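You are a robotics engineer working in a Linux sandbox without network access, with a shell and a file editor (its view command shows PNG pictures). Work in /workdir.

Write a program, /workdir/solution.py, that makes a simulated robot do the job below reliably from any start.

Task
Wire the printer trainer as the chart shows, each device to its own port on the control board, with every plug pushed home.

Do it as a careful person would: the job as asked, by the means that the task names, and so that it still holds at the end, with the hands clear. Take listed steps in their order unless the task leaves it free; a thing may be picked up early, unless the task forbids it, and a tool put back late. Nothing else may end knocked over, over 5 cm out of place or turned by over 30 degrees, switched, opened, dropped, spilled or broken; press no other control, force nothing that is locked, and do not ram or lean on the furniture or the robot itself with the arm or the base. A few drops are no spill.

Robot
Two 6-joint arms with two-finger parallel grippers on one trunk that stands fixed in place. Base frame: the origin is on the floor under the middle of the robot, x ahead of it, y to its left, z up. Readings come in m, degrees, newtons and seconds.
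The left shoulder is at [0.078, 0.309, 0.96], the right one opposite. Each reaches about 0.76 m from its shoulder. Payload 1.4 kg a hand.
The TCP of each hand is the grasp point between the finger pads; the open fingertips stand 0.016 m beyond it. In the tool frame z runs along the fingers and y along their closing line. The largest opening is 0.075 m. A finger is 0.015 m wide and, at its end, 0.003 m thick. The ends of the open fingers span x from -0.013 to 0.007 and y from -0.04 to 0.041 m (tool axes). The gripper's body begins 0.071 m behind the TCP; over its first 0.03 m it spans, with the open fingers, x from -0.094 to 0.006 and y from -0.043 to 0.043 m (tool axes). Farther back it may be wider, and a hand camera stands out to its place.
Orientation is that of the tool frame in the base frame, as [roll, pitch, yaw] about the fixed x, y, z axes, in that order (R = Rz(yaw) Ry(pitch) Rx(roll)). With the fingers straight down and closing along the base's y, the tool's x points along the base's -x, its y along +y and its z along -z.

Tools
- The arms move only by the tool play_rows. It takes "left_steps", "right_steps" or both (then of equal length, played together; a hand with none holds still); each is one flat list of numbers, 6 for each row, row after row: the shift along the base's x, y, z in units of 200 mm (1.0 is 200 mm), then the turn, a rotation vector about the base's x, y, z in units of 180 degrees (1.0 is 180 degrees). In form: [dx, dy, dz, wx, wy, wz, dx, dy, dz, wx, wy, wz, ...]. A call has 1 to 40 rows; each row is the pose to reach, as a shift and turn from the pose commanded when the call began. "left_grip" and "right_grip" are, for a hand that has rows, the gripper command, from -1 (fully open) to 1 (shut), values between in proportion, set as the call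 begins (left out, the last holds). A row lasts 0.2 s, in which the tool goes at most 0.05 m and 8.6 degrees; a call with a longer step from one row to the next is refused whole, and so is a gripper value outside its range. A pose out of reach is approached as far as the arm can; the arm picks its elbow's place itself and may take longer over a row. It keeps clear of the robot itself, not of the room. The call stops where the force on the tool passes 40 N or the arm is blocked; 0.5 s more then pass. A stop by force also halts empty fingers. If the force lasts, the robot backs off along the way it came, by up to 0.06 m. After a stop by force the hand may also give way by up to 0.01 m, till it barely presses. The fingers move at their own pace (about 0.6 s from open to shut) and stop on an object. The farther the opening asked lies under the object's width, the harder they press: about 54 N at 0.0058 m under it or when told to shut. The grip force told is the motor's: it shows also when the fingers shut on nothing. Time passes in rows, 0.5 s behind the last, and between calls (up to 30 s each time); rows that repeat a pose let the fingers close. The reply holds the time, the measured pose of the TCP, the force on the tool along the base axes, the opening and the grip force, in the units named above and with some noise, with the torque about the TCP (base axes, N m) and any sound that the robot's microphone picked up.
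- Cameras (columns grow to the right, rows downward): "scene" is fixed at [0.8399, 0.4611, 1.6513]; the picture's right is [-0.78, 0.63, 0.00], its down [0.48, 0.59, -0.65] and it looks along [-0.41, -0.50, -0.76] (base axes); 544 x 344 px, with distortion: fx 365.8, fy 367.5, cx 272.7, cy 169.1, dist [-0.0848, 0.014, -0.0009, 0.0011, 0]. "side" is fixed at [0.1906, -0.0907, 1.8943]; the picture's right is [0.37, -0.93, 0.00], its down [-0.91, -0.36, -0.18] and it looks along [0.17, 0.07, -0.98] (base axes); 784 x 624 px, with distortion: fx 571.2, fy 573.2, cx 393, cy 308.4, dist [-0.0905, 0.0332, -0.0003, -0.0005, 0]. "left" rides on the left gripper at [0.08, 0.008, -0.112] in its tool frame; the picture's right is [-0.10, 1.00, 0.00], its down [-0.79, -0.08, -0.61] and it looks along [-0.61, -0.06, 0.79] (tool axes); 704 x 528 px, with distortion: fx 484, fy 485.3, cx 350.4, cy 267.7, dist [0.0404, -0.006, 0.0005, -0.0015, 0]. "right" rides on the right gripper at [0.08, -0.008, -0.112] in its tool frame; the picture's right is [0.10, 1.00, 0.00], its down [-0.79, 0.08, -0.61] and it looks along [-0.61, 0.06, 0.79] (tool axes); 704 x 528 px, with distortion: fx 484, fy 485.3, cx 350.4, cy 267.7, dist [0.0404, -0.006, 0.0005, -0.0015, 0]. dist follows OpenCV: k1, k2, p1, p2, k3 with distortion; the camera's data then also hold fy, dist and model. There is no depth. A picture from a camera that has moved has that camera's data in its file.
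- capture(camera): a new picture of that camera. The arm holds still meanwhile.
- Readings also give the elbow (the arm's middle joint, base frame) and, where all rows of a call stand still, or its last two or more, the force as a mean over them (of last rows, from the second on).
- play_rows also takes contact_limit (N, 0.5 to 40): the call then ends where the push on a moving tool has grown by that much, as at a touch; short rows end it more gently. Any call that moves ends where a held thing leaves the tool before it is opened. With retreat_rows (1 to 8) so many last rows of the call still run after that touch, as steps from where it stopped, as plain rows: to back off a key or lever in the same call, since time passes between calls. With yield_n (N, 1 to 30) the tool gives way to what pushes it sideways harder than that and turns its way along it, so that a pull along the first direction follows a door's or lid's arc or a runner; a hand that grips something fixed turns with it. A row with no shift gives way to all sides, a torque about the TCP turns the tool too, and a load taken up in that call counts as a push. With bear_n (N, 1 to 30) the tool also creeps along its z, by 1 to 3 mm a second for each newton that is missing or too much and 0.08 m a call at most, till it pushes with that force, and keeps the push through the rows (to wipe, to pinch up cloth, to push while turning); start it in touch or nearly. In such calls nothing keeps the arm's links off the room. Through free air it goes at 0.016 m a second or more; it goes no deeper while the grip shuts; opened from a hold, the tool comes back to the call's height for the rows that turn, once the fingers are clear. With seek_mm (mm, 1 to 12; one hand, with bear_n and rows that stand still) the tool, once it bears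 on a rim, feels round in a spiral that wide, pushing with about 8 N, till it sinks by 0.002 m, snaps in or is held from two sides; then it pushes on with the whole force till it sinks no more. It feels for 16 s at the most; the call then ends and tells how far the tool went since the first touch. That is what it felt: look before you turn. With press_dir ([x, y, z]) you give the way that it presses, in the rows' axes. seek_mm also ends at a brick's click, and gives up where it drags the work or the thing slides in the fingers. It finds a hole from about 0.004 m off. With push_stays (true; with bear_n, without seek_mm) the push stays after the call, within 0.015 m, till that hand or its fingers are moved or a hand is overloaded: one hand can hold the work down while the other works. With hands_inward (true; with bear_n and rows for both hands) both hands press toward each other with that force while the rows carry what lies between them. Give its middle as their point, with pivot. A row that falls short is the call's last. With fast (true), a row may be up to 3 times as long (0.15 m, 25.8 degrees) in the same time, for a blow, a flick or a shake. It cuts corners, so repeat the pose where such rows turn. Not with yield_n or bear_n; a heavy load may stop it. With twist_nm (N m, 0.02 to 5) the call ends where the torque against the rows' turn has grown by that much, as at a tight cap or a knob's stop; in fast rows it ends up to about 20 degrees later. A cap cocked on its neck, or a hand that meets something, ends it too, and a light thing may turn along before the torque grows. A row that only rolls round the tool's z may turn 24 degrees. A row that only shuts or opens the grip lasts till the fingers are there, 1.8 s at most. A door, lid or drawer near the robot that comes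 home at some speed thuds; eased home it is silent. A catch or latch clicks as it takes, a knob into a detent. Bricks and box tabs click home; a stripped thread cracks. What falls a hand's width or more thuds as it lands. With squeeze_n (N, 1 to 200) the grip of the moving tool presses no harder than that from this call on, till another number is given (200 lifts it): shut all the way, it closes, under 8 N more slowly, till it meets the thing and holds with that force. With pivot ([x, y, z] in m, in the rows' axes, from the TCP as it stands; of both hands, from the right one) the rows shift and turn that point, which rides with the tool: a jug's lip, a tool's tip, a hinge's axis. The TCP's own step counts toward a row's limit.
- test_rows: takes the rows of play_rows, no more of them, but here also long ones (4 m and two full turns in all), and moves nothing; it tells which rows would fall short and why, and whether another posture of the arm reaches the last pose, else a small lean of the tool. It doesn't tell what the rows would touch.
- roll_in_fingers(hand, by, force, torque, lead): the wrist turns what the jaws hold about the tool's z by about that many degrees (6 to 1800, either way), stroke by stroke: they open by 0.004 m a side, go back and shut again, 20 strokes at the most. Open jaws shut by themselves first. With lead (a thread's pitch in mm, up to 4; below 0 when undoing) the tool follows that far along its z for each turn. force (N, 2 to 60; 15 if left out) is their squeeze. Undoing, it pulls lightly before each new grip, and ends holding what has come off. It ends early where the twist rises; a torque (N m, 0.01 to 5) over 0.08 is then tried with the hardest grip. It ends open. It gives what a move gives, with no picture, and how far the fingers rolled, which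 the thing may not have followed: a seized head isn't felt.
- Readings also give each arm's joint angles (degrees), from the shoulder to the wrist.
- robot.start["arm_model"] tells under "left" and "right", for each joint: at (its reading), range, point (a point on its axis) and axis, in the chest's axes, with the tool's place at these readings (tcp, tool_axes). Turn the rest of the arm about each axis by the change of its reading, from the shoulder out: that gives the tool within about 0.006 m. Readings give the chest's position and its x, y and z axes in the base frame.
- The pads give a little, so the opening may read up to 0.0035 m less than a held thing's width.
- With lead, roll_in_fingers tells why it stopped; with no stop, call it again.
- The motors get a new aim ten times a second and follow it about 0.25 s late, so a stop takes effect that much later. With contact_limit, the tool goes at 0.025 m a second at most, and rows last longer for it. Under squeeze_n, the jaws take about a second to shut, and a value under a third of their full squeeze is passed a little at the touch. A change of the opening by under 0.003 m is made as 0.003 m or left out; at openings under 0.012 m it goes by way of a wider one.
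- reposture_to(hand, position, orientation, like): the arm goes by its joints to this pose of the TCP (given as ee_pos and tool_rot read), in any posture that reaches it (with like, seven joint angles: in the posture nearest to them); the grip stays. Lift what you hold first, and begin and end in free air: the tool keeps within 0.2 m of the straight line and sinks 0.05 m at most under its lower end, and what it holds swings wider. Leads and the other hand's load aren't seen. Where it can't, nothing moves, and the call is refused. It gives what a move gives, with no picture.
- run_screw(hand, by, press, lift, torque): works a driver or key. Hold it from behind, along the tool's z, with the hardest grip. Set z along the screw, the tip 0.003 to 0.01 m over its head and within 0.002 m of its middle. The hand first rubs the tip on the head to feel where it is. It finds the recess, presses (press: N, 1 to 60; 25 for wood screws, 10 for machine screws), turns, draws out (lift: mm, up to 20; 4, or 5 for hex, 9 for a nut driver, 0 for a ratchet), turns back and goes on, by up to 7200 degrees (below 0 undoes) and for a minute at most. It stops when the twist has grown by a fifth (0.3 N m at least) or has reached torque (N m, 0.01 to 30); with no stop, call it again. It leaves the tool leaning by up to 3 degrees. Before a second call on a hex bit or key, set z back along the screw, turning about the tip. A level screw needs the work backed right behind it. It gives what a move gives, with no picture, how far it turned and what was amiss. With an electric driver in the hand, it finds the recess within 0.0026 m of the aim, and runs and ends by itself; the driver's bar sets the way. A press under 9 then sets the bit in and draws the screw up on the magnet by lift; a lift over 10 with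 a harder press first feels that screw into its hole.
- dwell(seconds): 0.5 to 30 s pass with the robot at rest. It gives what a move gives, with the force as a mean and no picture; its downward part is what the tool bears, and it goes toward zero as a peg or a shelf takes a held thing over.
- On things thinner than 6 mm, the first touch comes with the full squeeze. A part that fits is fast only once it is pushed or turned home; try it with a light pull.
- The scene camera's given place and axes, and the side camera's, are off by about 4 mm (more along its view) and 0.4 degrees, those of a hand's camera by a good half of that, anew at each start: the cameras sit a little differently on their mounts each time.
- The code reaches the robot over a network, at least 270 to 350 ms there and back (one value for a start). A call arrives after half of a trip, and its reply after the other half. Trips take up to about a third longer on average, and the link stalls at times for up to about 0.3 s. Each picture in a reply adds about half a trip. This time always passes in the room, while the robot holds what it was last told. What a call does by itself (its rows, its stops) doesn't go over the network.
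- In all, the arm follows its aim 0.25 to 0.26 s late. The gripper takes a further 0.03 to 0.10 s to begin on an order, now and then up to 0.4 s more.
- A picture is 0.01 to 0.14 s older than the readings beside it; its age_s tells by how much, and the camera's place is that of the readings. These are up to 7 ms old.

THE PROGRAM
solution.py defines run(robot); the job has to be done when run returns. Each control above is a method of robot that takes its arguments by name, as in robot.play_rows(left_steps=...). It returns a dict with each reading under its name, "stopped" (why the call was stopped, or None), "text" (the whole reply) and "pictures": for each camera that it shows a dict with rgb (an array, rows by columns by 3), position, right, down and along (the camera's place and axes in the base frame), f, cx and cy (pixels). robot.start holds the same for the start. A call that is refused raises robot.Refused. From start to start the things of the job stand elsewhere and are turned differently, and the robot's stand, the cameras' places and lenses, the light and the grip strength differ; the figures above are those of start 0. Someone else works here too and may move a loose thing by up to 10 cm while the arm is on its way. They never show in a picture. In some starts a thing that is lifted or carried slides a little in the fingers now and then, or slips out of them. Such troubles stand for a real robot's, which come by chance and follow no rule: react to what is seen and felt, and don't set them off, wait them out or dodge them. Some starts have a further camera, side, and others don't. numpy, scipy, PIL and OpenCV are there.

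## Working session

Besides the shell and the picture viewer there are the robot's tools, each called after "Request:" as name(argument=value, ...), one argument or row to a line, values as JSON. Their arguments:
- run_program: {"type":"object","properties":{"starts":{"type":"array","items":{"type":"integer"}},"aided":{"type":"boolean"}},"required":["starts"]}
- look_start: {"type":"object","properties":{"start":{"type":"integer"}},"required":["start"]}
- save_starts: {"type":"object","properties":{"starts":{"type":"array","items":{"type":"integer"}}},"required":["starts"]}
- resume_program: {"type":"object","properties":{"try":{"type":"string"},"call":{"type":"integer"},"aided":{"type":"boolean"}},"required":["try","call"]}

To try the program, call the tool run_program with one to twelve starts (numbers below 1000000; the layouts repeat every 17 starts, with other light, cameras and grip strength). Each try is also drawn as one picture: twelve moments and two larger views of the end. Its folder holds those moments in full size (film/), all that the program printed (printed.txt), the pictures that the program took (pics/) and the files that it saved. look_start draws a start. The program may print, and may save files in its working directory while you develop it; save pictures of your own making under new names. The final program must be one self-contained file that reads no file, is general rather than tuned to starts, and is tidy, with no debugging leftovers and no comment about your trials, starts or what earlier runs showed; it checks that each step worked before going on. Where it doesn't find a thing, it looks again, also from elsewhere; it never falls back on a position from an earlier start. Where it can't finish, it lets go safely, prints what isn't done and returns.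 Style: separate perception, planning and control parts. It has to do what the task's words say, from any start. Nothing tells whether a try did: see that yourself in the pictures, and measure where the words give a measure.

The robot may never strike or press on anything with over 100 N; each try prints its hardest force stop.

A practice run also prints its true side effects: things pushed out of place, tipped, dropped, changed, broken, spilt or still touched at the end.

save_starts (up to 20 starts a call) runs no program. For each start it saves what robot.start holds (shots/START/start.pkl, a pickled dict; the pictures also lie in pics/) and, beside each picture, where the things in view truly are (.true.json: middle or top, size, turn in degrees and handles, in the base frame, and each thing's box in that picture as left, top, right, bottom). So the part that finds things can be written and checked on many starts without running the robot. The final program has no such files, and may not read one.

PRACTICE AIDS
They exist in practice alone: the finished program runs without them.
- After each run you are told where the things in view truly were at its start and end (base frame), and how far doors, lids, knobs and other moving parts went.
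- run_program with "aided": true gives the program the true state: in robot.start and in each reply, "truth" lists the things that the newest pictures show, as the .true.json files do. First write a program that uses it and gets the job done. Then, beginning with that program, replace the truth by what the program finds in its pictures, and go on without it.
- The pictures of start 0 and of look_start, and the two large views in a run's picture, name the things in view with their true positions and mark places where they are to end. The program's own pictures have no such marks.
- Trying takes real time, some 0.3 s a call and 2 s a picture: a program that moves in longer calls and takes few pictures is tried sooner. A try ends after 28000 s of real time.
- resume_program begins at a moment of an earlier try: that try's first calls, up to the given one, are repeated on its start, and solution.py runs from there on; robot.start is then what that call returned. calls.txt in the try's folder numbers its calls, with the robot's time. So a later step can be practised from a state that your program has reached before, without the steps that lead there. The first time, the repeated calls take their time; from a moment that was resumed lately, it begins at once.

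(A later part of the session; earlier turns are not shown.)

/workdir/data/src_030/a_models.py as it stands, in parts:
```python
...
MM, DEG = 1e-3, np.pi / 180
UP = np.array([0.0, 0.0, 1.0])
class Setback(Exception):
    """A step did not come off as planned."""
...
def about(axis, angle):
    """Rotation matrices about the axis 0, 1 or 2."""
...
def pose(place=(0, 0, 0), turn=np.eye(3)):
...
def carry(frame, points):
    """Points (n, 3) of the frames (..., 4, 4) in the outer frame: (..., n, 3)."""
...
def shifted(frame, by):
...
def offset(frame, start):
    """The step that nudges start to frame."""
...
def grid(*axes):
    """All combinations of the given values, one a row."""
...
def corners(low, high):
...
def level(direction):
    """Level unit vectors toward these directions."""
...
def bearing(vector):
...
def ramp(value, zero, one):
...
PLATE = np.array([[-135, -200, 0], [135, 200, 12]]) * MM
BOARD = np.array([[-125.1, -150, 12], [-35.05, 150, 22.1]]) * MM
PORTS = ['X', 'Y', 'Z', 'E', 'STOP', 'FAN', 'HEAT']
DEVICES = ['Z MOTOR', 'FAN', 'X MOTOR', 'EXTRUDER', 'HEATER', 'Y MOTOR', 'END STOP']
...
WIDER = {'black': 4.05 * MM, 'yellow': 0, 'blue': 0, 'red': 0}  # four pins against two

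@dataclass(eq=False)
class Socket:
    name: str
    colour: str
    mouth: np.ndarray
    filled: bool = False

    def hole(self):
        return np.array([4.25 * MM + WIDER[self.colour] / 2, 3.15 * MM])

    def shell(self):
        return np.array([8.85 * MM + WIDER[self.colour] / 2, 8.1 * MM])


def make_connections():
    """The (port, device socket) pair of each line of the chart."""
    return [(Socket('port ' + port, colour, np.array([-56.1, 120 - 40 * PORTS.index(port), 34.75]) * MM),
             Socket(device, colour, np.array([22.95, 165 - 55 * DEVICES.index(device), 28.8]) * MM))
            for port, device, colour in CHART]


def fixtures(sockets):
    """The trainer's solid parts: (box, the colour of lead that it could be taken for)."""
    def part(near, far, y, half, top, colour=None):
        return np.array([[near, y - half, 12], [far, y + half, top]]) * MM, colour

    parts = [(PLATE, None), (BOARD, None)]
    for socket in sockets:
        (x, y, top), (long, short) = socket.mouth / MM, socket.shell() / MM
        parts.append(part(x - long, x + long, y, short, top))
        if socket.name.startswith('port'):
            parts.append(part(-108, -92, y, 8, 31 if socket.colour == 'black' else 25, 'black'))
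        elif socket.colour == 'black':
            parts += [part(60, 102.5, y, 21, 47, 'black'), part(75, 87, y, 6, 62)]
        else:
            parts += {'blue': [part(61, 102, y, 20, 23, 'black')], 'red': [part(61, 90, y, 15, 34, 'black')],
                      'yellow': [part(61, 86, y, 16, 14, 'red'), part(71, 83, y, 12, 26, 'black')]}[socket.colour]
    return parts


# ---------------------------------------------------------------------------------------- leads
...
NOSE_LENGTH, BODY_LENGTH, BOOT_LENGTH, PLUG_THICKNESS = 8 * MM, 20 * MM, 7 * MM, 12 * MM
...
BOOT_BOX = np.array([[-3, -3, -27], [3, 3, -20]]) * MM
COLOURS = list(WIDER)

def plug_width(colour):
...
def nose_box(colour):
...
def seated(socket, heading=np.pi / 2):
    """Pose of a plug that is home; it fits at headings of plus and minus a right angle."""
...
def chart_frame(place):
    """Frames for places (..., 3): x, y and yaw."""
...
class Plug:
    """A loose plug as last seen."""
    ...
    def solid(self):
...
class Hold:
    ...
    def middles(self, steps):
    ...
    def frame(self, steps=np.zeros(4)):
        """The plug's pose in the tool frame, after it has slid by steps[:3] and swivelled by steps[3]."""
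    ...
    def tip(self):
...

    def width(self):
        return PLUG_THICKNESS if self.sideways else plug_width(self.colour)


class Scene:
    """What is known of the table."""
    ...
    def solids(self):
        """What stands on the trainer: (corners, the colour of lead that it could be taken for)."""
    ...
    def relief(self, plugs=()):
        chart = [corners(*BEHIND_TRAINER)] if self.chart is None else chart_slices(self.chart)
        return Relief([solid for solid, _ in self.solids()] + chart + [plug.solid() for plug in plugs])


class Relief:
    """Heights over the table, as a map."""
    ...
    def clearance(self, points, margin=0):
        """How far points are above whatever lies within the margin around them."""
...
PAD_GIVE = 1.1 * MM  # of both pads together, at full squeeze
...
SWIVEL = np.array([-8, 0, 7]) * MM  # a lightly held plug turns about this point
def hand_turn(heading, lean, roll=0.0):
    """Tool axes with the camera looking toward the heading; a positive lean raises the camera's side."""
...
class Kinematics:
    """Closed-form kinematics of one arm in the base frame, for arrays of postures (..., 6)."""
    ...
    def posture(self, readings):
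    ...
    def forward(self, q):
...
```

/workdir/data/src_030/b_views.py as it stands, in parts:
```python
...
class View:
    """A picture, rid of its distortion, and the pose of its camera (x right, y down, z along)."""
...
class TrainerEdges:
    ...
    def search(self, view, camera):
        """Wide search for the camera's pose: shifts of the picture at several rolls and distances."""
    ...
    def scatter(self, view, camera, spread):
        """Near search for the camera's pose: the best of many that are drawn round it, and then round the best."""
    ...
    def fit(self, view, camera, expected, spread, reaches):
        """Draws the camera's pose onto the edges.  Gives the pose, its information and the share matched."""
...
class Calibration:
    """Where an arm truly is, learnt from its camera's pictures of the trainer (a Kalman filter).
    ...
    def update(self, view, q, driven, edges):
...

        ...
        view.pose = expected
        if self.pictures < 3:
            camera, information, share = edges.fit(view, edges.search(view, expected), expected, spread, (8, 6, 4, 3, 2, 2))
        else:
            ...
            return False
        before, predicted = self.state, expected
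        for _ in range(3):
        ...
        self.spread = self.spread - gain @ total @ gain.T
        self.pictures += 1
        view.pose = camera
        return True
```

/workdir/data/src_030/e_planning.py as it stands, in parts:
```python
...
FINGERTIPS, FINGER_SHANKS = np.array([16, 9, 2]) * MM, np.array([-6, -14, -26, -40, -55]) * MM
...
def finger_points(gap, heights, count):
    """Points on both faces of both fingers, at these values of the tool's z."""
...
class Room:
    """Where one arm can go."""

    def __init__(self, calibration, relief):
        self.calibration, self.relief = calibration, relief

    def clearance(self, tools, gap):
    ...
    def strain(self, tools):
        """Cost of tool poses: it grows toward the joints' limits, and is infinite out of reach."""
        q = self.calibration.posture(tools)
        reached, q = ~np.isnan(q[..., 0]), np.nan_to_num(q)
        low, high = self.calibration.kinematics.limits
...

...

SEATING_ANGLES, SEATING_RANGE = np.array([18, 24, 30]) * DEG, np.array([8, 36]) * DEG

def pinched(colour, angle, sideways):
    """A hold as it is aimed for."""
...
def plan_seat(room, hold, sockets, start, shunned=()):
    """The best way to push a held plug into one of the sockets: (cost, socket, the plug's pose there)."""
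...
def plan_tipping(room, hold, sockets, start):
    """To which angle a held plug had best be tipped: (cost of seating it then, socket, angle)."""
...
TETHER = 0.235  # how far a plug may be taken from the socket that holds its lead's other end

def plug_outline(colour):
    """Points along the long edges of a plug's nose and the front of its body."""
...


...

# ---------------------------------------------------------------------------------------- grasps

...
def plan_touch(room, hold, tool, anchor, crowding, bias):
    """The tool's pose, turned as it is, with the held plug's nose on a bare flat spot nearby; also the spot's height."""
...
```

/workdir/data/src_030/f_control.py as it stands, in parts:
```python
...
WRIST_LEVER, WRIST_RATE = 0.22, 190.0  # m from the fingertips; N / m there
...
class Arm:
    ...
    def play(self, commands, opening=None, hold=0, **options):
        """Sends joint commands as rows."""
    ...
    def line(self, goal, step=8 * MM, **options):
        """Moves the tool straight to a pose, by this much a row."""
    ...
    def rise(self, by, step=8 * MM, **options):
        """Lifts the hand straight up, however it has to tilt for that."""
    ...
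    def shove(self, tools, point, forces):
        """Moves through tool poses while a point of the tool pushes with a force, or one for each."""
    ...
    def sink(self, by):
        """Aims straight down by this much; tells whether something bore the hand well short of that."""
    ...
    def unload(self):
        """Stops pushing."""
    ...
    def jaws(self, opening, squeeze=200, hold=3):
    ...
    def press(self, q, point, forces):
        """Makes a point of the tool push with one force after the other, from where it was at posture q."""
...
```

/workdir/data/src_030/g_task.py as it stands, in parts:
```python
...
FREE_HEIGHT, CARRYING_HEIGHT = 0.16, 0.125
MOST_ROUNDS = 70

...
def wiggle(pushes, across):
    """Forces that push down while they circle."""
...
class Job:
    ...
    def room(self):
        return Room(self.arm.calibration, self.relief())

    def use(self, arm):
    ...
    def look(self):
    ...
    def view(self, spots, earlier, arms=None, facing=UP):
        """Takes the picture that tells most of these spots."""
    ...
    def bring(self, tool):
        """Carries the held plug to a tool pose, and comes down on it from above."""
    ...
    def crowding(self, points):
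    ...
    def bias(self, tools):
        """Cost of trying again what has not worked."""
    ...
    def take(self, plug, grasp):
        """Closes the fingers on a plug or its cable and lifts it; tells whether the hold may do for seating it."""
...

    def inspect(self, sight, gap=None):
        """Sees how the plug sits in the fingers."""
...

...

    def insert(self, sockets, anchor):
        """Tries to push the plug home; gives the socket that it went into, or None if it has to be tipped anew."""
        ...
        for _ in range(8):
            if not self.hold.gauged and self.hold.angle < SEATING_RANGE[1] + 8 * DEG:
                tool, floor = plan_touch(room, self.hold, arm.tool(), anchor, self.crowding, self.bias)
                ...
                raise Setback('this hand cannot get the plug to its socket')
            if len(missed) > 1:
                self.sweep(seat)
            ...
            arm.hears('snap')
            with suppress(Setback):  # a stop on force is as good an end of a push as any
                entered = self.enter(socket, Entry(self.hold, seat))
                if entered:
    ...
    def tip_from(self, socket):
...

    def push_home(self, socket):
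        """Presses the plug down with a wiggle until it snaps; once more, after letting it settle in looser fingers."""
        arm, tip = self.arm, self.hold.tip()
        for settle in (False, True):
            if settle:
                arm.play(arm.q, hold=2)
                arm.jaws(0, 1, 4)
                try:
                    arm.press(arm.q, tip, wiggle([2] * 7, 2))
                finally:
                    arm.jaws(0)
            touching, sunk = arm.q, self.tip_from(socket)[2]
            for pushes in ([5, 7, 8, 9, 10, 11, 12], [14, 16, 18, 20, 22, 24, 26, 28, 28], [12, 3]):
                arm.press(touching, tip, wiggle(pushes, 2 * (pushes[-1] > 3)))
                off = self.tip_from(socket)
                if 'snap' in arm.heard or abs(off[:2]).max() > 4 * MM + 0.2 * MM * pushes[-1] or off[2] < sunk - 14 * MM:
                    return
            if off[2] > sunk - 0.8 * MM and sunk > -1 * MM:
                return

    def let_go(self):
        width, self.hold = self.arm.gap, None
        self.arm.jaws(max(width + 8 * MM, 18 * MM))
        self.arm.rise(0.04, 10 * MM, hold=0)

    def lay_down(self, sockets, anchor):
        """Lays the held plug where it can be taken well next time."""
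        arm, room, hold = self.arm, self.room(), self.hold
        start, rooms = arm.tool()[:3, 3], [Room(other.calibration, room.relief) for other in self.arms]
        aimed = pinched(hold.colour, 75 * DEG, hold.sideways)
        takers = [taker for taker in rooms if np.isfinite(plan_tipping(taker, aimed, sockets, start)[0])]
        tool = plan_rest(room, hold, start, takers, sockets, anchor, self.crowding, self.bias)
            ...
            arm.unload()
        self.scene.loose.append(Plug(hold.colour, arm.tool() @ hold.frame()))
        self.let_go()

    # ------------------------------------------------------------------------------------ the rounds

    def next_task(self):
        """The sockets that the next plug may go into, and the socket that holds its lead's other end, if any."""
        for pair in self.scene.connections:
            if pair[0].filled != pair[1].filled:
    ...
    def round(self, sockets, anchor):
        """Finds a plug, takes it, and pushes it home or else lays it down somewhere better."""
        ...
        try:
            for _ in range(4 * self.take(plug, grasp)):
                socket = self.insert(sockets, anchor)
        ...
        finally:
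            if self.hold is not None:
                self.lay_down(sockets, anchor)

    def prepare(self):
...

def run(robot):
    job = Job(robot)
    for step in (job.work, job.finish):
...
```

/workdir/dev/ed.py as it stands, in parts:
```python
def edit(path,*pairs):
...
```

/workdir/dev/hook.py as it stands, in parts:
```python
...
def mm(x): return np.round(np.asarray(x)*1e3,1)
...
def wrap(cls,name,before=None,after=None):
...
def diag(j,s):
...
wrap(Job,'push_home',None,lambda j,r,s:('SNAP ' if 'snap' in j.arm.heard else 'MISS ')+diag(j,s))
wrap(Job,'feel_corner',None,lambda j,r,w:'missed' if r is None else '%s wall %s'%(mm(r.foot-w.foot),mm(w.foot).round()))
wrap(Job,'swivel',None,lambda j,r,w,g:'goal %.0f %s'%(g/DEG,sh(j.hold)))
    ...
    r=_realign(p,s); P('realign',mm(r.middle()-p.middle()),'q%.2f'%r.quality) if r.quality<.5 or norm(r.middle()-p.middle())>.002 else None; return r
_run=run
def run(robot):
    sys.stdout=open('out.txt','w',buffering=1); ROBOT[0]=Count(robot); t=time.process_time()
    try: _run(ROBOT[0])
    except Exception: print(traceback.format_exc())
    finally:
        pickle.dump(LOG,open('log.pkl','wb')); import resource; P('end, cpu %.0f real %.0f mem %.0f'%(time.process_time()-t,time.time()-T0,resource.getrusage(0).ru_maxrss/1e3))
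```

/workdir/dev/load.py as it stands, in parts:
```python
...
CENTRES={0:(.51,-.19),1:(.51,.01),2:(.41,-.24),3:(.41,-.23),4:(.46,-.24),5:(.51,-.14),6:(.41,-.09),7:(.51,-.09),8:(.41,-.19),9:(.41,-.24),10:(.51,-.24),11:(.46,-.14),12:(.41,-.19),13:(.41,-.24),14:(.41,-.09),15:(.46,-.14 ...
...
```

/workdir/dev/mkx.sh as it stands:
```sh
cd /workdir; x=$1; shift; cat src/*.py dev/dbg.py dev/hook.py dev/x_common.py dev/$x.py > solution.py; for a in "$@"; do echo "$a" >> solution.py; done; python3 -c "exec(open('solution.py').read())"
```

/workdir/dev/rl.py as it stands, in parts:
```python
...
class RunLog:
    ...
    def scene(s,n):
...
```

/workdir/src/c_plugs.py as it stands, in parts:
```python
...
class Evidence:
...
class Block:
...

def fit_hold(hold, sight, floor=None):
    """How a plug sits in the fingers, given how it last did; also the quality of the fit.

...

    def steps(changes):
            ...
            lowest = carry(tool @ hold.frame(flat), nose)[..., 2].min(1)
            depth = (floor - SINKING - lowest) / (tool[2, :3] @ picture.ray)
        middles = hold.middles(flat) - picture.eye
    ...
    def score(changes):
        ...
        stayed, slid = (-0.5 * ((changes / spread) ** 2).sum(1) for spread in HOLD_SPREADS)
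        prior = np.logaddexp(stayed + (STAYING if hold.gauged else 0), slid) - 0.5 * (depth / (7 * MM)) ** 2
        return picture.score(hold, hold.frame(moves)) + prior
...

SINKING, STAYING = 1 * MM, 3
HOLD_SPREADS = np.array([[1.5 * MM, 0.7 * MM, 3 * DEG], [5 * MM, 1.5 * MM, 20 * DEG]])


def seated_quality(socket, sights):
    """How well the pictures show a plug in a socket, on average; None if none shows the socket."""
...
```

```bash
cd /workdir; cat > /tmp/e2.py <<'EOF'
exec(open('/workdir/dev/ed.py').read())
edit('src/c_plugs.py','''

SINKING, STAYING = 1 * MM, 3
HOLD_SPREADS = np.array([[1.5 * MM, 0.7 * MM, 3 * DEG], [5 * MM, 1.5 * MM, 20 * DEG]])
''','',
'def fit_hold(','''HOLD_SPREADS = np.array([[1.5 * MM, 0.7 * MM, 3 * DEG], [5 * MM, 1.5 * MM, 28 * DEG]])  # if it has stayed, or slid


def fit_hold(''',
'(floor - SINKING - lowest)','(floor - 0.4 * MM - lowest)','stayed + (STAYING if hold.gauged else 0)','stayed + 3 * hold.gauged')
edit('src/a_models.py','''    def width(self):
        return PLUG''','''    def lip(self, angle):
        """The middle of the nose's last edge on the camera's side, with the plug swivelled to these angles."""
        corner = np.array([nose_box(self.colour)[1, int(self.sideways)], 0, BODY_LENGTH / 2 + NOSE_LENGTH])
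        return self.middles(np.multiply.outer(angle - self.angle, [0, 0, 0, 1])) + about(1, angle) @ corner

    def width(self):
        return PLUG''',
'''COLOURS = list(WIDER)''','''STUB_BOX = np.array([[-4, -4, -42], [4, 4, -27]]) * MM  # the cable, where a touch would lever the plug out
COLOURS = list(WIDER)''',
'''        return Relief([solid for solid, _ in self.solids()] + chart + [plug.solid() for plug in plugs])''',
'''        stubs = [carry(seated(socket), corners(*STUB_BOX)) for socket in self.sockets if socket.filled]
        return Relief([solid for solid, _ in self.solids()] + chart + stubs + [plug.solid() for plug in plugs])''',
'''            parts += [part(60, 102.5, y, 21, 47, 'black'), part(75, 87, y, 6, 62)]''','''            parts += [(MOTOR + [0, y * MM, 0], 'black'), part(75, 87, y, 6, 62)]''',
'''PORTS = [''','''MOTOR = np.array([[60, -21, 12], [102.5, 21, 47]]) * MM  # behind a socket at y = 0
PORTS = [''')
edit('src/e_planning.py',('def plug_outline','# ---------------------------------------------------------------------------------------- grasps'),'''@dataclass
class Wall:
    """A spot on an upright face of the trainer, to push a plug's lip against; fields may hold many."""
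    spot: np.ndarray
    normal: np.ndarray
    slide: np.ndarray  # how far the lip may go above and below the spot
    heading: np.ndarray  # of the hand
    stoop: np.ndarray  # how far the hand may lean toward the wall

    def __getitem__(self, index):
        return Wall(*(field[index] for field in vars(self).values()))

    def lean(self, start, angle):
        """The hand's lean when a plug has been tipped from one angle to another: first it stands up, then the hand."""
        return np.maximum(-np.clip(start - 42 * DEG, 0, self.stoop), np.minimum(26 * DEG - angle, 10 * DEG))

    def against(self, hold, angle):
        """Tool poses with the lip of the held plug, swivelled to an angle, on the spot."""
        return pose(self.spot, hand_turn(self.heading, self.lean(hold.angle, angle))) @ pose(-hold.lip(angle))

    def apart(self, tool, hold, angle):
        return (carry(tool, hold.lip(np.atleast_1d(angle))) - self.spot) @ self.normal


def make_walls():
    motors = [MOTOR + device.mouth * [0, 1, 0] for _, device in make_connections() if device.colour == 'black']
    rows = []
    for box, slide in [(PLATE, 2.5 * MM), (BOARD, 2 * MM)] + [(motor, 4 * MM) for motor in motors]:
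        (near, right, _), (far, left, top) = box
        xs, ys = (np.linspace(low + 14 * MM, high - 14 * MM, round((high - low) / (20 * MM)))
                  for low, high in ((near, far), (right, left)))
        rows += [grid(x, y, [top - 2.4 * slide], [way], [slide], np.array([-15, 0, 15]) * DEG, np.array([24, 35]) * DEG)
                 for x, y, way in ((xs, [left], np.pi / 2), (xs, [right], -np.pi / 2), ([far], ys, 0))]
    rows = np.vstack(rows)
    return Wall(rows[:, :3], level(rows[:, 3]), rows[:, 4], rows[:, 3] + rows[:, 5], rows[:, 6])


WALLS = make_walls()


def plan_pivot(room, hold, angle, start, socket, anchor, crowding, bias):
    """The best spot for tipping a held plug to an angle on its way to a socket: (cost, wall)."""
    ways, lip = level(WALLS.heading), hold.lip(hold.angle)
    first, last = (shifted(WALLS.against(hold, stage), ways * back) for stage, back in ((hold.angle, 7 * MM), (angle, 1 * MM)))
    lever = (first[:, :3, :3] @ (SWIVEL - lip))[:, 2]
    costs = room.strain(first) + room.strain(last) + bias(first) + 20 * (1 - (ways * WALLS.normal).sum(1))
    costs += 8 * norm(WALLS.spot - start, axis=1) + 2 * norm(WALLS.spot - socket.mouth, axis=1)
    costs += ramp(lever, 15 * MM, 0) * np.interp(WALLS.slide, [2 * MM, 4 * MM], [5, 2]) + 1.5 * (WALLS.slide < 2.2 * MM)
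    if anchor is not None:
        span = norm((WALLS.spot + ways * 25 * MM - anchor.mouth)[:, :2], axis=1)
        costs += np.where(span < TETHER + 0.02, 2 * ramp(span, TETHER - 0.04, TETHER + 0.02), np.inf)
    usable = np.flatnonzero(np.isfinite(costs))
    walls, first, last = WALLS[usable], first[usable], last[usable]
    run_up = walls.spot[:, None] + grid(np.arange(6, 40, 6), [-8, 0, 8], [-2]) * MM @ np.swapaxes(about(2, walls.heading), 1, 2)
    hand = np.minimum(*(room.clearance(tools, hold.width()) for tools in (first, last)))
    plug = room.relief.clearance(carry(first, Plug(hold.colour, hold.frame()).solid())).min(1)
    free = np.min([hand, plug + 3 * MM, room.relief.clearance(run_up[:, 3:9]).min(1)], 0)
    costs[usable] += np.where(free > 0, 2 * ramp(free, 4 * MM, 0) + 3 * crowding(run_up).mean(1), np.inf)
    return costs.min(), WALLS[costs.argmin()]


''',
'SEATING_ANGLES, SEATING_RANGE = np.array([18, 24, 30]) * DEG, np.array([8, 36]) * DEG','SEATING_ANGLES, SEATING_RANGE = np.array([15, 21, 28]) * DEG, np.array([3, 36]) * DEG',
'''    def __init__(self, calibration, relief):
        self.calibration, self.relief = calibration, relief
''','''    def __init__(self, calibration, relief, spare=4 * DEG):
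        self.calibration, self.relief = calibration, relief
        self.spare = spare  # of each joint's travel
''','''        q = self.calibration.posture(tools)
        reached''','''        q = self.calibration.posture(tools, margin=self.spare)
        reached''')
edit('src/g_task.py','''        return Room(self.arm.calibration, self.relief())
''','''        """The working arm's room; it has less to spare than is kept when planning ahead."""
        return Room(self.arm.calibration, self.relief(), 1.5 * DEG)
''',
('    def inspect(','    def insert('),'''    def inspect(self, sight, floor=None):
        """Sees how the plug sits in the fingers."""
        arm, hold = self.arm, self.hold
        if arm.gap < PLUG_THICKNESS - 4 * MM:
            raise Setback('the plug has slipped out')
        misfits = abs(arm.gap + PAD_GIVE - np.array([plug_width(hold.colour), PLUG_THICKNESS]))
        hold, quality = fit_hold(replace(hold, sideways=misfits.argmin() == 1), sight, floor)
        self.quality = quality
        if quality < 26 or hold.angle < SEATING_RANGE[1] and misfits.min() > 1.2 * MM:
            raise Setback('the plug does not sit well in the fingers')
        self.hold = hold

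    def gauge(self, anchor):
        """Sets the nose down on a bare spot, which tells how far the plug stands out of the fingers."""
        arm = self.arm
        tool, floor = plan_touch(self.room(), self.hold, arm.tool(), anchor, self.crowding, self.bias)
        self.spent.append(tool)
        self.bring(shifted(tool, 8 * MM * UP))
        if not (arm.sink(carry(arm.tool(), [self.hold.tip()])[0, 2] - floor + 14 * MM) or arm.sink(16 * MM)):
            raise Setback('the plug met no ground')
        sight = self.look()
        arm.unload()
        if carry(sight.view.tool, finger_points(arm.gap, FINGERTIPS, 4))[:, 2].min() < floor + 1.5 * MM:
            raise Setback('the plug is too deep in the fingers')
        self.inspect(sight, floor)

    def pivot(self, sockets, anchor):
        """Tips the plug in the fingers by pushing its nose against a side of the trainer or of a motor."""
        arm, room = self.arm, self.room()
        start = arm.tool()[:3, 3]
        cost, socket, angle = plan_tipping(room, self.hold, sockets, start)
        more, wall = plan_pivot(room, self.hold, angle, start, socket, anchor, self.crowding, self.bias)
        if not np.isfinite(cost + more) or not angle + 5 * DEG < self.hold.angle < 108 * DEG:
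            raise Setback('this hand cannot get the plug to its socket')
        self.spent.append(wall.against(self.hold, self.hold.angle))
        self.bring(shifted(self.spent[-1], wall.normal * 9 * MM + 3 * MM * UP))
        self.inspect(self.look())
        felt = self.feel(wall)
        if felt is not None:
            arm.jaws(0, 1, 4)
            try:
                self.swivel(felt, angle)
            finally:
                arm.jaws(0)
        arm.line(shifted(arm.tool(), wall.normal * 10 * MM + 8 * MM * UP))
        self.inspect(self.look())

    def feel(self, wall):
        """Moves the plug's lip up to a wall; gives the wall as it was felt, or None if it was missed."""
        arm, hold = self.arm, self.hold
        goal, lip = wall.against(hold, hold.angle), hold.lip(hold.angle)
        apart, force = np.array([[9, 9, 5, 0, 0, 0], [0, 0, 0, 1, 2.5, 3]])
        arm.shove(shifted(goal, np.outer(apart, wall.normal) * MM), lip, np.outer(force, -wall.normal))
        apart = wall.apart(arm.tool(), hold, hold.angle)[0]
        arm.unload()
        return replace(wall, spot=wall.spot + apart * wall.normal) if abs(apart) < 9 * MM else None

    def swivel(self, wall, goal):
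        """Pushes the lightly held plug's lip against the wall, stroke by stroke, till the plug is at an angle.

        Each stroke slides the lip up the wall, which helps the plug round.  The wrist is a soft spring:
        what a stroke falls short tells how much force was missing.
        """
        arm, hold, angle, force = self.arm, self.hold, self.hold.angle, 2.2
        angles = np.arange(angle + 12 * DEG, goal - 25 * DEG, -DEG)
        lifts, pushes = np.array([[-1, -1, -1, -0.3, 0.4, 1], [0, 0, 1, 1, 1, 1]])
        for _ in range(10):
            steps = np.linspace(angle, max(angle - 12 * DEG, goal), 4)[[0, 0, 0, 1, 2, 3]]
            tools = shifted(wall.against(hold, steps), np.outer(lifts * wall.slide, UP))
            arm.shove(tools, hold.lip(angle), np.outer(pushes, -force * wall.normal))
            angle = angles[abs(wall.apart(arm.tool(), hold, angles)).argmin()]
            self.hold = hold.turned(angle)
            if angle < goal + 4 * DEG:
                break
            force = np.clip(force + WRIST_RATE * 18 * MM * (angle - steps[-1]), 1, 5.5)

''',
('''            if not self.hold.gauged and self.hold.angle < SEATING_RANGE[1] + 8''','''            if len(missed) > 1:'''),'''            if not self.hold.gauged and self.hold.angle < SEATING_RANGE[1] + 2 * DEG:
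                self.gauge(anchor)
            if self.hold.angle < SEATING_RANGE[0]:
                raise Setback('the plug is tipped too far to be seen well')
            cost, socket, seat = plan_seat(room, self.hold, sockets, arm.tool()[:3, 3], missed[1:])
            if self.hold.angle > SEATING_RANGE[1] + 4 * DEG * bool(missed) or not np.isfinite(cost):
                return None
''',
('    def push_home(','    def lay_down('),'''    def push_home(self, socket):
        """Presses the plug down until it snaps; if need be once more, after letting it settle in looser fingers."""
        arm = self.arm
        if self.bear_down(socket):
            arm.play(arm.q, hold=2)
            arm.jaws(0, 1, 4)
            try:
                arm.press(arm.q, self.hold.tip(), wiggle([2] * 7, 2))
            finally:
                arm.jaws(0)
            self.bear_down(socket)

    def bear_down(self, socket):
        """Presses ever harder with a wiggle; tells whether the plug is left stuck in the hole."""
        arm = self.arm
        touching, sunk = arm.q, self.tip_from(socket)[2]
        with suppress(Setback):  # a stop on force is as good an end of a push as any
            for pushes in ([5, 7, 8, 9, 10, 11, 12], [14, 16, 18, 20, 22, 24, 26, 28, 28], [12, 3]):
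                arm.press(touching, self.hold.tip(), wiggle(pushes, 2 * (pushes[-1] > 3)))
                off = self.tip_from(socket)
                if 'snap' in arm.heard or abs(off[:2]).max() > 4 * MM + 0.2 * MM * pushes[-1] or off[2] < sunk - 14 * MM:
                    return False
        off = self.tip_from(socket)
        return 'snap' not in arm.heard and abs(off[:2]).max() < 4.5 * MM and off[2] < max(sunk - 0.8 * MM, -1 * MM)

    def let_go(self, opening):
        self.hold = None
        self.arm.jaws(opening)
        self.arm.rise(0.035, 10 * MM, hold=0)

''',
'''        self.scene.loose.append(Plug(hold.colour, arm.tool() @ hold.frame()))
        self.let_go()
''','''        self.scene.loose.append(Plug(hold.colour, arm.tool() @ hold.frame()))
        self.let_go(plug_width(hold.colour) + 10 * MM)
        arm.jaws(8 * MM, 10, 5)
        if arm.gap > 10 * MM:  # the plug has stayed between the fingers
            with suppress(Setback):
                arm.sink(0.035)
            self.let_go(45 * MM)
''',
'''                    self.let_go()
                    return''','''                    self.let_go(max(arm.gap + 8 * MM, 18 * MM))
                    return''',
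'''        if self.hold is not None:
            self.let_go()
''','''        if self.hold is not None:
            self.let_go(45 * MM)
''','range(4 * self.take(','range(5 * self.take(',
"with suppress(Setback):  # a stop on force is as good an end of a push as any\n                entered","with suppress(Setback):\n                entered",
'MOST_ROUNDS = 70','MOST_ROUNDS = 120')
edit('dev/hook.py',"wrap(Job,'feel_corner',None,lambda j,r,w:'missed' if r is None else '%s wall %s'%(mm(r.foot-w.foot),mm(w.foot).round()))",
"wrap(Job,'feel',None,lambda j,r,w:'%s wall %s %d'%('missed' if r is None else mm((r.spot-w.spot)@w.normal),mm(w.spot).round(),bearing(w.normal)/DEG))")
EOF
python3 /tmp/e2.py; cat dev/t_reg.py | head -50; cat dev/sum.py; cat dev/piv.py; cat dev/dbg.py
```

```text
exec(open('/workdir/dev/rl.py').read().split("if __name__")[0])
def overlay(v,E,cam,k=1):
    im=(255*np.clip(v.rgb/v.white*.8,0,1)**.75).astype(np.uint8)[:420].copy()
    idx,px,nr=E.seen(v,cam)
    for p in px: cv2.circle(im,tuple((p*16).astype(int).tolist()),24,(255,0,255),-1,cv2.LINE_AA,4)
    return im
def prep(R,n):
    v=R.view(n); e=R.entry(n); h=R.hold(n)
    if h is not None: v.clear=v.clear&~v.outline([Plug(h.colour,h.frame()).solid()],e['mount'],10)
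    return v,TrainerEdges(R.scene(n))
import sys,re,glob
# one line a round
for name in sys.argv[1:]:
  for f in sorted(glob.glob('/workdir/runs/'+(name.replace('_','_start') if '_' in name else name+'_start*')+'/out.txt'),key=lambda f:int(re.search(r'start(\d+)',f)[1])):
    print('##',f.split('/')[-2]); cur=''; n=0; t=0; looks=0
    for l in open(f):
        m=re.match(r' *(\d+) +([\d.]+) +(.*)',l)
        if not m:
            if '>>' in l: cur+=' STOP'
            elif l.startswith(('Not done','All plugs','Stopped','Traceback')) or 'Error' in l: cur+='\n'+l.strip()[:100]
            continue
        n,t,s=int(m[1]),float(m[2]),m[3]
        if s.startswith('round ='):
            if cur: print(cur)
            k=re.findall(r"'([^']+)'",s); cur='%d %s'%(n,k[0].replace('port ','p').replace(' MOTOR','M')+'+'*(len(k)>1)); looks=0
        elif s.startswith('look'): looks+=1
        elif s.startswith('choose_grasp'):
            g=re.search(r'-> (\w)\w+ \[(.*?)\] cost ([\d.]+).*\] (-?\d+)\.\d( side)?',s); cur+=' v%d %s[%s] c%.0f t%s%s%s'%(looks,g[1].upper(),' '.join(g[2].replace('.','').split()),float(g[3]),g[4],'s'*bool(g[5]),' CABLE'*('CABLE' in s))
        elif s.startswith('pivot'): cur+=' P'
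        elif s.startswith('gauge'): cur+=' g%s'%re.search(r'\] (-?\d+)\.\d',s)[1]
        elif s.startswith('sweep'): cur+=' sw'
        elif s.startswith('enter'): cur+=' e' if 'True' in s else ' E!'
        elif s.startswith('insert ->'): cur+=' =%s'%s.split('SEATED ')[1].replace('port ','p').replace(' MOTOR','M')
        elif s.startswith('lay_down ->'): cur+=' lay'
        elif s.startswith('HEARD') and ('pop' in s or 'thud' in s or 'crack' in s): cur+=' %s@%d'%(s[6:].upper(),n)
        elif s.startswith('!!') and 'was stopped' not in s: cur+=' !'+s[3:].replace('the plug ','').replace('the ','')[:38]
        elif s.startswith('check_sockets ->'): cur+=' chk%d'%s.count('*')
        elif s.startswith('end'): cur+='\n%d %.0f %s'%(n,t,s)
    print(cur)
import sys,re,glob,numpy as np
V=lambda s:np.array([float(x) for x in s.split()])
for f in sorted(glob.glob('/workdir/runs/%s_start*/out.txt'%sys.argv[1])):
    last=None; cur=None
    for l in open(f):
        m=re.search(r'inspect -> hold \[(.*?)\] (-?[\d.]+)( side)?.* q([\d.]+) .*?(\[err \[(.*?)\] yaw (\S+) tilt (\d+)|$)',l)
        if m:
            last=m
            if cur: print(cur,'=> %s %s q%s err %s'%(m[2],V(m[1])[::2].round(),m[4],m[6] and V(m[6]).round())); cur=None
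        m=re.search(r'^ *(\d+).*feel_corner -> \[(.*?)\] wall \[(.*?)\]',l)
        if m:
            o,w=V(m[2]),V(m[3]); n=np.array([1,0,0]) if abs(o[0])>0 else np.array([0,np.sign(w[1]),0]); e=V(last[6]) if last[6] else np.full(3,np.nan)
            cur='%s:%s %s%s %s wall %s felt %.1f %.1f unexpl %.1f %.1f'%(re.search(r'start(\d+)',f)[1],m[1],last[2],'s'*bool(last[3]),V(last[1])[::2].round(),w[:2],o@n,o[2],(o-e)@n,(o-e)[2])
        m=re.search(r'swivel -> goal (\d+) hold \[.*?\] (\S+)',l)
        if m and cur: cur+=' goal %s est %s'%(m[1],m[2])
import sys,pickle,time
np.set_printoptions(precision=2,suppress=True,linewidth=200)
T0=time.time(); LIMIT=1e9
class Count:
    def __init__(s,robot,n=0): s._r=robot; s.n=n; s.start=robot.start; s.Refused=robot.Refused; s.t=0; s.truth=None; s.keys=set()
    def __getattr__(s,k):
        if k.startswith('__'): raise AttributeError(k)
        f=getattr(s._r,k)
        def g(**kw):
            if time.time()-T0>LIMIT: raise RuntimeError('time limit')
            r=f(**kw); s.n+=1; s.t=r.get('time_s',s.t); s.truth=r.get('truth',s.truth); s.last=r
            if r.get('stopped') or any('out of reach' in x for x in r): print('   >>',r.get('stopped'),[v for x,v in r.items() if 'out of reach' in x])
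            new=[x for x in r if x not in s.keys]; s.keys|=set(r)
            if new and s.n>3: print('   KEYS',{x:str(r[x])[:150] for x in new if x not in('pictures','truth')})
            return r
        return g
def slim(v):
    d={k:x for k,x in v.__dict__.items() if k!='maps'}; d['rgb']=cv2.imencode('.png',v.rgb)[1]; d['clear']=cv2.imencode('.png',v.clear.astype(np.uint8))[1]; return d
def fat(d):
    v=View.__new__(View); v.__dict__.update(d); v.rgb=cv2.imdecode(d['rgb'],1); v.clear=cv2.imdecode(d['clear'],0)>0
    if 'distortion' in d:
        src=cv2.initUndistortRectifyMap(v.lens,v.distortion,None,v.lens,v.rgb.shape[1::-1],cv2.CV_32FC1)
        v.rgb=cv2.remap(v.rgb,*src,cv2.INTER_CUBIC,borderMode=cv2.BORDER_REPLICATE); v.clear=cv2.remap(v.clear.astype(np.uint8),*src,cv2.INTER_NEAREST,borderMode=cv2.BORDER_REPLICATE)>0; del v.distortion
    return v
```

```bash
cd /workdir; cat > /tmp/e3.py <<'EOF'
exec(open('/workdir/dev/ed.py').read())
edit('src/g_task.py','''        if arm.gap > 10 * MM:  # the plug has stayed between the fingers
            with suppress(Setback):
                arm.sink(0.035)
            self.let_go(45 * MM)
''','''        wedged = arm.gap > 10 * MM
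        if wedged:
            with suppress(Setback):
                arm.sink(0.035)
        self.let_go(45 * MM if wedged else 18 * MM)
''')
edit('src/b_views.py',('''        if self.pictures < 3:
''','''        before, predicted = self.state'''),'''        wide = spread + np.diag(np.repeat([3.5 * MM, 0.5 * DEG], 3) ** 2)  # with what a load may add
        if self.pictures < 3:
            camera, information, share = edges.fit(view, edges.search(view, expected), expected, spread, (8, 6, 4, 3, 2, 2))
        else:
            camera, information, share = edges.fit(view, expected, expected, spread, (7, 4, 3, 2, 2))
            if 0 < share < 0.65:
                other = edges.fit(view, edges.scatter(view, expected, wide), expected, wide, (5, 3, 2, 2))
                if other[2] > share + 0.08:
                    camera, information, share = other
        step = offset(camera, expected)
        view.share, view.step = share, step
        if share < (0.5 if self.pictures < 4 else 0.35) or step @ inv(wide) @ step > 40:
            return False
        view.pose = camera
        noise = noise + (wide - spread) * (step @ inv(spread) @ step > 60)
''','''        self.pictures += 1
        view.pose = camera
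''','''        self.pictures += 1
''')
edit('dev/sum.py',"        elif s.startswith('pivot'): cur+=' P'","""        elif s.startswith('inspect'):
            a=re.search(r'\\] (-?\\d+)\\.\\d( side)?',s); last=a[1]+'s'*bool(a[2])
            if cur.endswith('>'): cur+=last
        elif s.startswith('pivot'): cur+=' P'
        elif s.startswith('feel'): cur+=('t' if float(s.split('[')[1].split(']')[0].split()[2])>25 else 'l')+last+('?' if 'missed' in s else '')+'>'""")
edit('dev/hook.py',"_run=run\n","""_run=run
ORDER=None
def run(robot):
    if ORDER and int(abs(robot.start['left_ee_pos'][0])*1e4)%2:
        make=make_connections
        globals()['make_connections']=lambda:make()[::-1]
    _run2(robot)
""","""def run(robot):
    sys.stdout""","""def _run2(robot):
    sys.stdout""")
EOF
python3 /tmp/e3.py; cat dev/t24.py | head -30; cat dev/load.py; sed -n 1,60p dev/rl.py
```

```text
exec(open('/workdir/dev/rl.py').read())
import resource
R=RunLog('027_5'); t=time.time(); S=[R.sight(n) for n in (107,109,111)]; sc=R.scene(111); relief=sc.relief()
places=resting_places(relief,*TABLE,45*MM)
for c in ('black','yellow'):
  for p in find_plugs(c,S,places,relief,3): print(c,(p.middle()*1e3).round(1),angles(p.frame).round(),round(p.quality,3))
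print(find_chart([R.sight(e['n']) for e in R.L[8:10]]) is not None, seated_quality(sc.sockets[0],S), crowding(S,places[::50]).mean())
print(time.time()-t,resource.getrusage(0).ru_maxrss/1e3)
import glob,pickle,sys,time
for f in sorted(glob.glob('/workdir/src/*.py'))+['/workdir/dev/dbg.py']: exec(compile(open(f).read(),f,'exec'))
CENTRES={0:(.51,-.19),1:(.51,.01),2:(.41,-.24),3:(.41,-.23),4:(.46,-.24),5:(.51,-.14),6:(.41,-.09),7:(.51,-.09),8:(.41,-.19),9:(.41,-.24),10:(.51,-.24),11:(.46,-.14),12:(.41,-.19),13:(.41,-.24),14:(.41,-.09),15:(.46,-.14),16:(.51,-.09)}
def survey(n):
    log=pickle.load(open(glob.glob('/workdir/runs/01[34]_start%d/log.pkl'%n)[0],'rb')); out=[]
    for e in log:
        if e[0]!='cal': v=fat(e[1]); v.hand=e[0]; v.truth=e[2]; out.append(v)
    return out
def save(name,rgb): cv2.imwrite(name,np.clip(rgb,0,255).astype(np.uint8)[...,::-1] if rgb.ndim==3 else np.clip(rgb,0,255).astype(np.uint8))
def whites(V):
    for h in ('left','right'):
        W=[plate_white(u) for u in V if getattr(u,'hand','right')==h]; W=[w for w in W if w is not None]
        for u in V:
            if getattr(u,'hand','right')==h and W: u.white=np.median(W,0)
    return V
def true_plugs(truth,n):
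    B=np.r_[CENTRES[n%17],.74]; out=[]
    for t in truth:
        if 'plug' in t['name']:
            R=plug_turn((t['yaw']+90)*DEG); c=np.array(t['centre'])-B
            out.append((t['name'].split()[0],pose(c+R[:,2]*0.0095,R),t['tilt']))
    return out
def draw(v,plugs,im=None,col=(0,255,0),k=1):
    im=np.clip(v.rgb/v.white*200,0,255).astype(np.uint8) if im is None else im
    for p in plugs:
        for box in (body_box(p.colour),nose_box(p.colour)):
            px=(v.project(carry(p.frame,corners(*box)))+.5)*k-.5
            if abs(px).max()>3000*k: continue
            for i in range(8):
                for b in (1,2,4):
                    if not i&b: cv2.line(im,tuple((px[i]*16).astype(int).tolist()),tuple((px[i|b]*16).astype(int).tolist()),col,1,cv2.LINE_AA,4)
    return im
def angles(F):
    z=F[:3,2]; d=np.arctan2(z[1],z[0]); dip=np.arcsin(-z[2]); M=plug_turn(d,dip).T@F[:3,:3]; return np.r_[d,dip,(np.arctan2(M[1,0],M[0,0])+np.pi/4)%np.pi-np.pi/4]/DEG
def survey2(n): return whites([fat(d) for d in pickle.load(open('/workdir/data/s%d.pkl'%n,'rb'))])
def crops(views,plugs,at,size=0.04,px=200):
    out=[]
    for v in views:
        c=v.project(at[None])[0]; d=(at-v.pose[:3,3])@v.pose[:3,2]; k=px/(2*size*v.lens[0,0]/max(d,.05))
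        u=View.__new__(View); u.__dict__.update(v.__dict__); u.lens=v.lens.copy(); u.lens[:2]*=k; u.lens[:2,2]+=px/2-c*k
        u.rgb=cv2.warpAffine(v.rgb,np.array([[k,0,px/2-c[0]*k],[0,k,px/2-c[1]*k]]),(px,px),flags=cv2.INTER_CUBIC)
        im=(255*np.clip(u.rgb/v.white*.8,0,1)**.7).astype(np.uint8); out.append(draw(u,plugs,im))
    return out
def sheet(name,rows):
    w=max(len(r) for r in rows); save(name,np.vstack([np.hstack(r+[r[0]*0]*(w-len(r))) for r in rows]))
exec(open('/workdir/dev/load.py').read())
import json,os
from PIL import Image
class RunLog:
    def __init__(s,name):
        s.dir=glob.glob('/workdir/runs/'+name.replace('_','_start'))[0]; s.L=pickle.load(open(s.dir+'/log.pkl','rb')); s.start=int(name.split('_')[1])
        F=sorted([f for f in glob.glob(s.dir+'/pics/*.png') if not os.path.basename(f).startswith('000')],key=lambda f:int(os.path.basename(f).split('_')[0]))
        s.idx={e['n']:i for i,e in enumerate(s.L)}
        caps=[int(l.split()[0]) for l in open(s.dir+'/calls.txt') if 'capture' in l]; s.F=dict(zip(caps[::-1],F[::-1]))
    def entry(s,n): return s.L[s.idx[n]]
    def scene(s,n):
        e=s.entry(n); sc=Scene(); sc.chart=e['chart']; sc.loose=[Plug(*p) for p in e['loose']]
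        for k,f in zip(sc.sockets,e['filled']): k.filled=f
        return sc
    def view(s,n):
        e=s.entry(n); f=s.F[n]; d=json.load(open(f[:-3]+'json')); d['rgb']=np.array(Image.open(f).convert('RGB')); v=View(d); v.raw=v.pose
        v.pose,v.tool,v.white,v.registered=e['pose'],e['tool'],e['white'],e['registered']; v.mask_hand(e['mount'],e['gap']); return v
    def sight(s,n): v=s.view(n); return Evidence(v,v.white,s.scene(n))
    def hold(s,n): h=s.entry(n)['hold']; return h and Hold(*h)
    def truth(s,n):
        B=np.r_[CENTRES[s.start%17],.74]; return [(t['name'],np.array(t['centre'])-B,t['yaw'],t['tilt']) for t in s.entry(n)['truth'] or [] if 'plug' in t['name']]
def picture(R,n,k=1,plugs=()):
    v=R.view(n); im=(255*np.clip(v.rgb/v.white*.8,0,1)**.75).astype(np.uint8)[:440].copy(); draw(v,plugs,im); im=cv2.resize(im,None,fx=k,fy=k,interpolation=cv2.INTER_AREA); cv2.putText(im,'%s:%d'%(R.start,n),(3,14),0,.5,(255,255,0),1); return im
if __name__=='__main__' and sys.argv[0].endswith('rl.py'):
    cols,k=int(sys.argv[1]),float(sys.argv[2]); ims=[]
    for a in sys.argv[3:]:
        if '_' in a: R=RunLog(a)
        else: ims.append(picture(R,int(a),k))
    sheet('/workdir/pics/m1.png',[ims[i:i+cols] for i in range(0,len(ims),cols)])
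```

```bash
cd /workdir; cat > dev/t32.py <<'EOF'
exec(open('/workdir/dev/rl.py').read().split("if __name__")[0])
def rooms(n):
    st=pickle.load(open('/workdir/shots/%d/start.pkl'%n,'rb')); out={}
    for h in ('right','left'):
        k=Kinematics(st,h); q=k.posture(st[h+'_joint angles']); mount=inv(k.forward(q))@View(st['pictures'][h]).pose
        c=Calibration(k,pose([*CENTRES[n],.74]),mount); out[h]=c
    return out
if __name__=='__main__' and sys.argv[0].endswith('t32.py'):
  print(len(WALLS.spot))
  for n in (1,2,10,6):
    for fill in (0,6):
      sc=Scene(); sc.chart=chart_frame(np.array([.19,0,0]))
      for s in sc.sockets[:fill]: s.filled=True
      for h,c in rooms(n).items():
        room=Room(c,sc.relief()); o=[]
        for th,side,y in ((70,0,.2),(95,0,.2),(75,1,.2),(95,1,.2),(75,1,-.2)):
            hold=pinched('black',th*DEG,bool(side)); t=time.time()
            cost,w=plan_pivot(room,hold,21*DEG,np.array([-.05,y,.03]),sc.sockets[1],None,lambda p:0*p[...,0],lambda t:0)
            o.append('%.1f %s %d/%d'%(cost,(w.spot*1e3).round().astype(int),w.heading/DEG,w.stoop/DEG) if np.isfinite(cost) else '-')
        print(n,fill,h[0],' | '.join(o))
  print(time.time()-t)
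EOF
python3 dev/t32.py
```

```text
582
1 0 r 3.9 [  28 -200    6] -90/24 | 4.9 [ -84 -200    6] -75/35 | 5.9 [   9 -200    6] -90/35 | - | 2.9 [ -47 -200    6] -75/35
1 0 l 0.6 [-47 200   6] 90/24 | 1.6 [ -9 200   6] 90/35 | 2.6 [-28 200   6] 90/35 | - | 5.3 [ 28 200   6] 90/35
1 6 r 3.9 [   9 -200    6] -90/24 | 4.9 [ -84 -200    6] -75/35 | 5.9 [ -28 -200    6] -75/35 | - | 2.9 [ -47 -200    6] -75/35
1 6 l 0.7 [ -9 200   6] 90/24 | 2.0 [-84 200   6] 75/35 | 2.9 [-84 200   6] 75/35 | - | 5.8 [-84 200   6] 75/35
2 0 r 0.5 [-47 200   6] 90/24 | 1.1 [ -9 200   6] 90/35 | 1.5 [74 76 37] 90/35 | 2.0 [74 76 37] 90/35 | 1.5 [  74 -131   37] -90/35
2 0 l - | - | - | - | -
2 6 r 0.7 [ -9 200   6] 90/24 | 1.5 [-102  200    6] 90/35 | 1.5 [74 76 37] 90/35 | 2.0 [74 76 37] 90/35 | 1.5 [  74 -131   37] -90/35
2 6 l - | - | - | - | -
10 0 r 0.6 [-65 200   6] 90/24 | 1.5 [-102  200    6] 90/35 | 2.1 [-65 200   6] 90/35 | - | 2.3 [ -47 -200    6] -90/35
10 0 l - | - | - | - | -
10 6 r 0.8 [-102  200    6] 90/24 | 1.5 [-102  200    6] 90/35 | 2.4 [-102  200    6] 90/35 | - | 2.3 [ -47 -200    6] -90/35
10 6 l - | - | - | - | -
6 0 r 2.4 [-121  200    6] 105/24 | 3.2 [-80 150  17] 90/35 | 3.4 [  74 -131   37] -90/24 | 4.1 [  89 -131   37] -90/35 | 1.7 [  74 -131   37] -90/24
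6 0 l 1.5 [ -9 200   6] 75/24 | 2.4 [ 74 144  37] -105/35 | 2.1 [ 74 186  37] 75/24 | 2.7 [ 74 144  37] -105/35 | 4.1 [ 74 144  37] -105/35
6 6 r 2.4 [-121  200    6] 105/24 | 3.8 [  89 -131   37] -90/35 | 3.4 [  74 -131   37] -90/24 | 4.1 [  89 -131   37] -90/35 | 1.7 [  74 -131   37] -90/24
6 6 l 1.6 [  9 200   6] 75/24 | 2.4 [ 74 144  37] -105/35 | 2.1 [ 74 186  37] 75/24 | 2.7 [ 74 144  37] -105/35 | 4.1 [ 74 144  37] -105/35
0.024003267288208008
```

```bash
cd /workdir; cat > /tmp/e4.py <<'EOF'
exec(open('/workdir/dev/ed.py').read())
edit('src/e_planning.py','''    rows = np.vstack(rows)
    return Wall(''','''    rows = np.vstack(rows)
    rows = rows[norm(rows[:, :3] - SWITCH.mean(0), axis=1) > 48 * MM]
    return Wall(''')
edit('src/a_models.py','''PORTS = [''','''SWITCH = np.array([[71, -177, 12], [83, -153, 26]]) * MM  # of the end stop
PORTS = [''',"part(71, 83, y, 12, 26, 'black')","(SWITCH, 'black')")
EOF
python3 /tmp/e4.py; sh dev/mk3.sh LIMIT=1600 ORDER=True; cp -r src data/src_031
```

```text
(no output)
```

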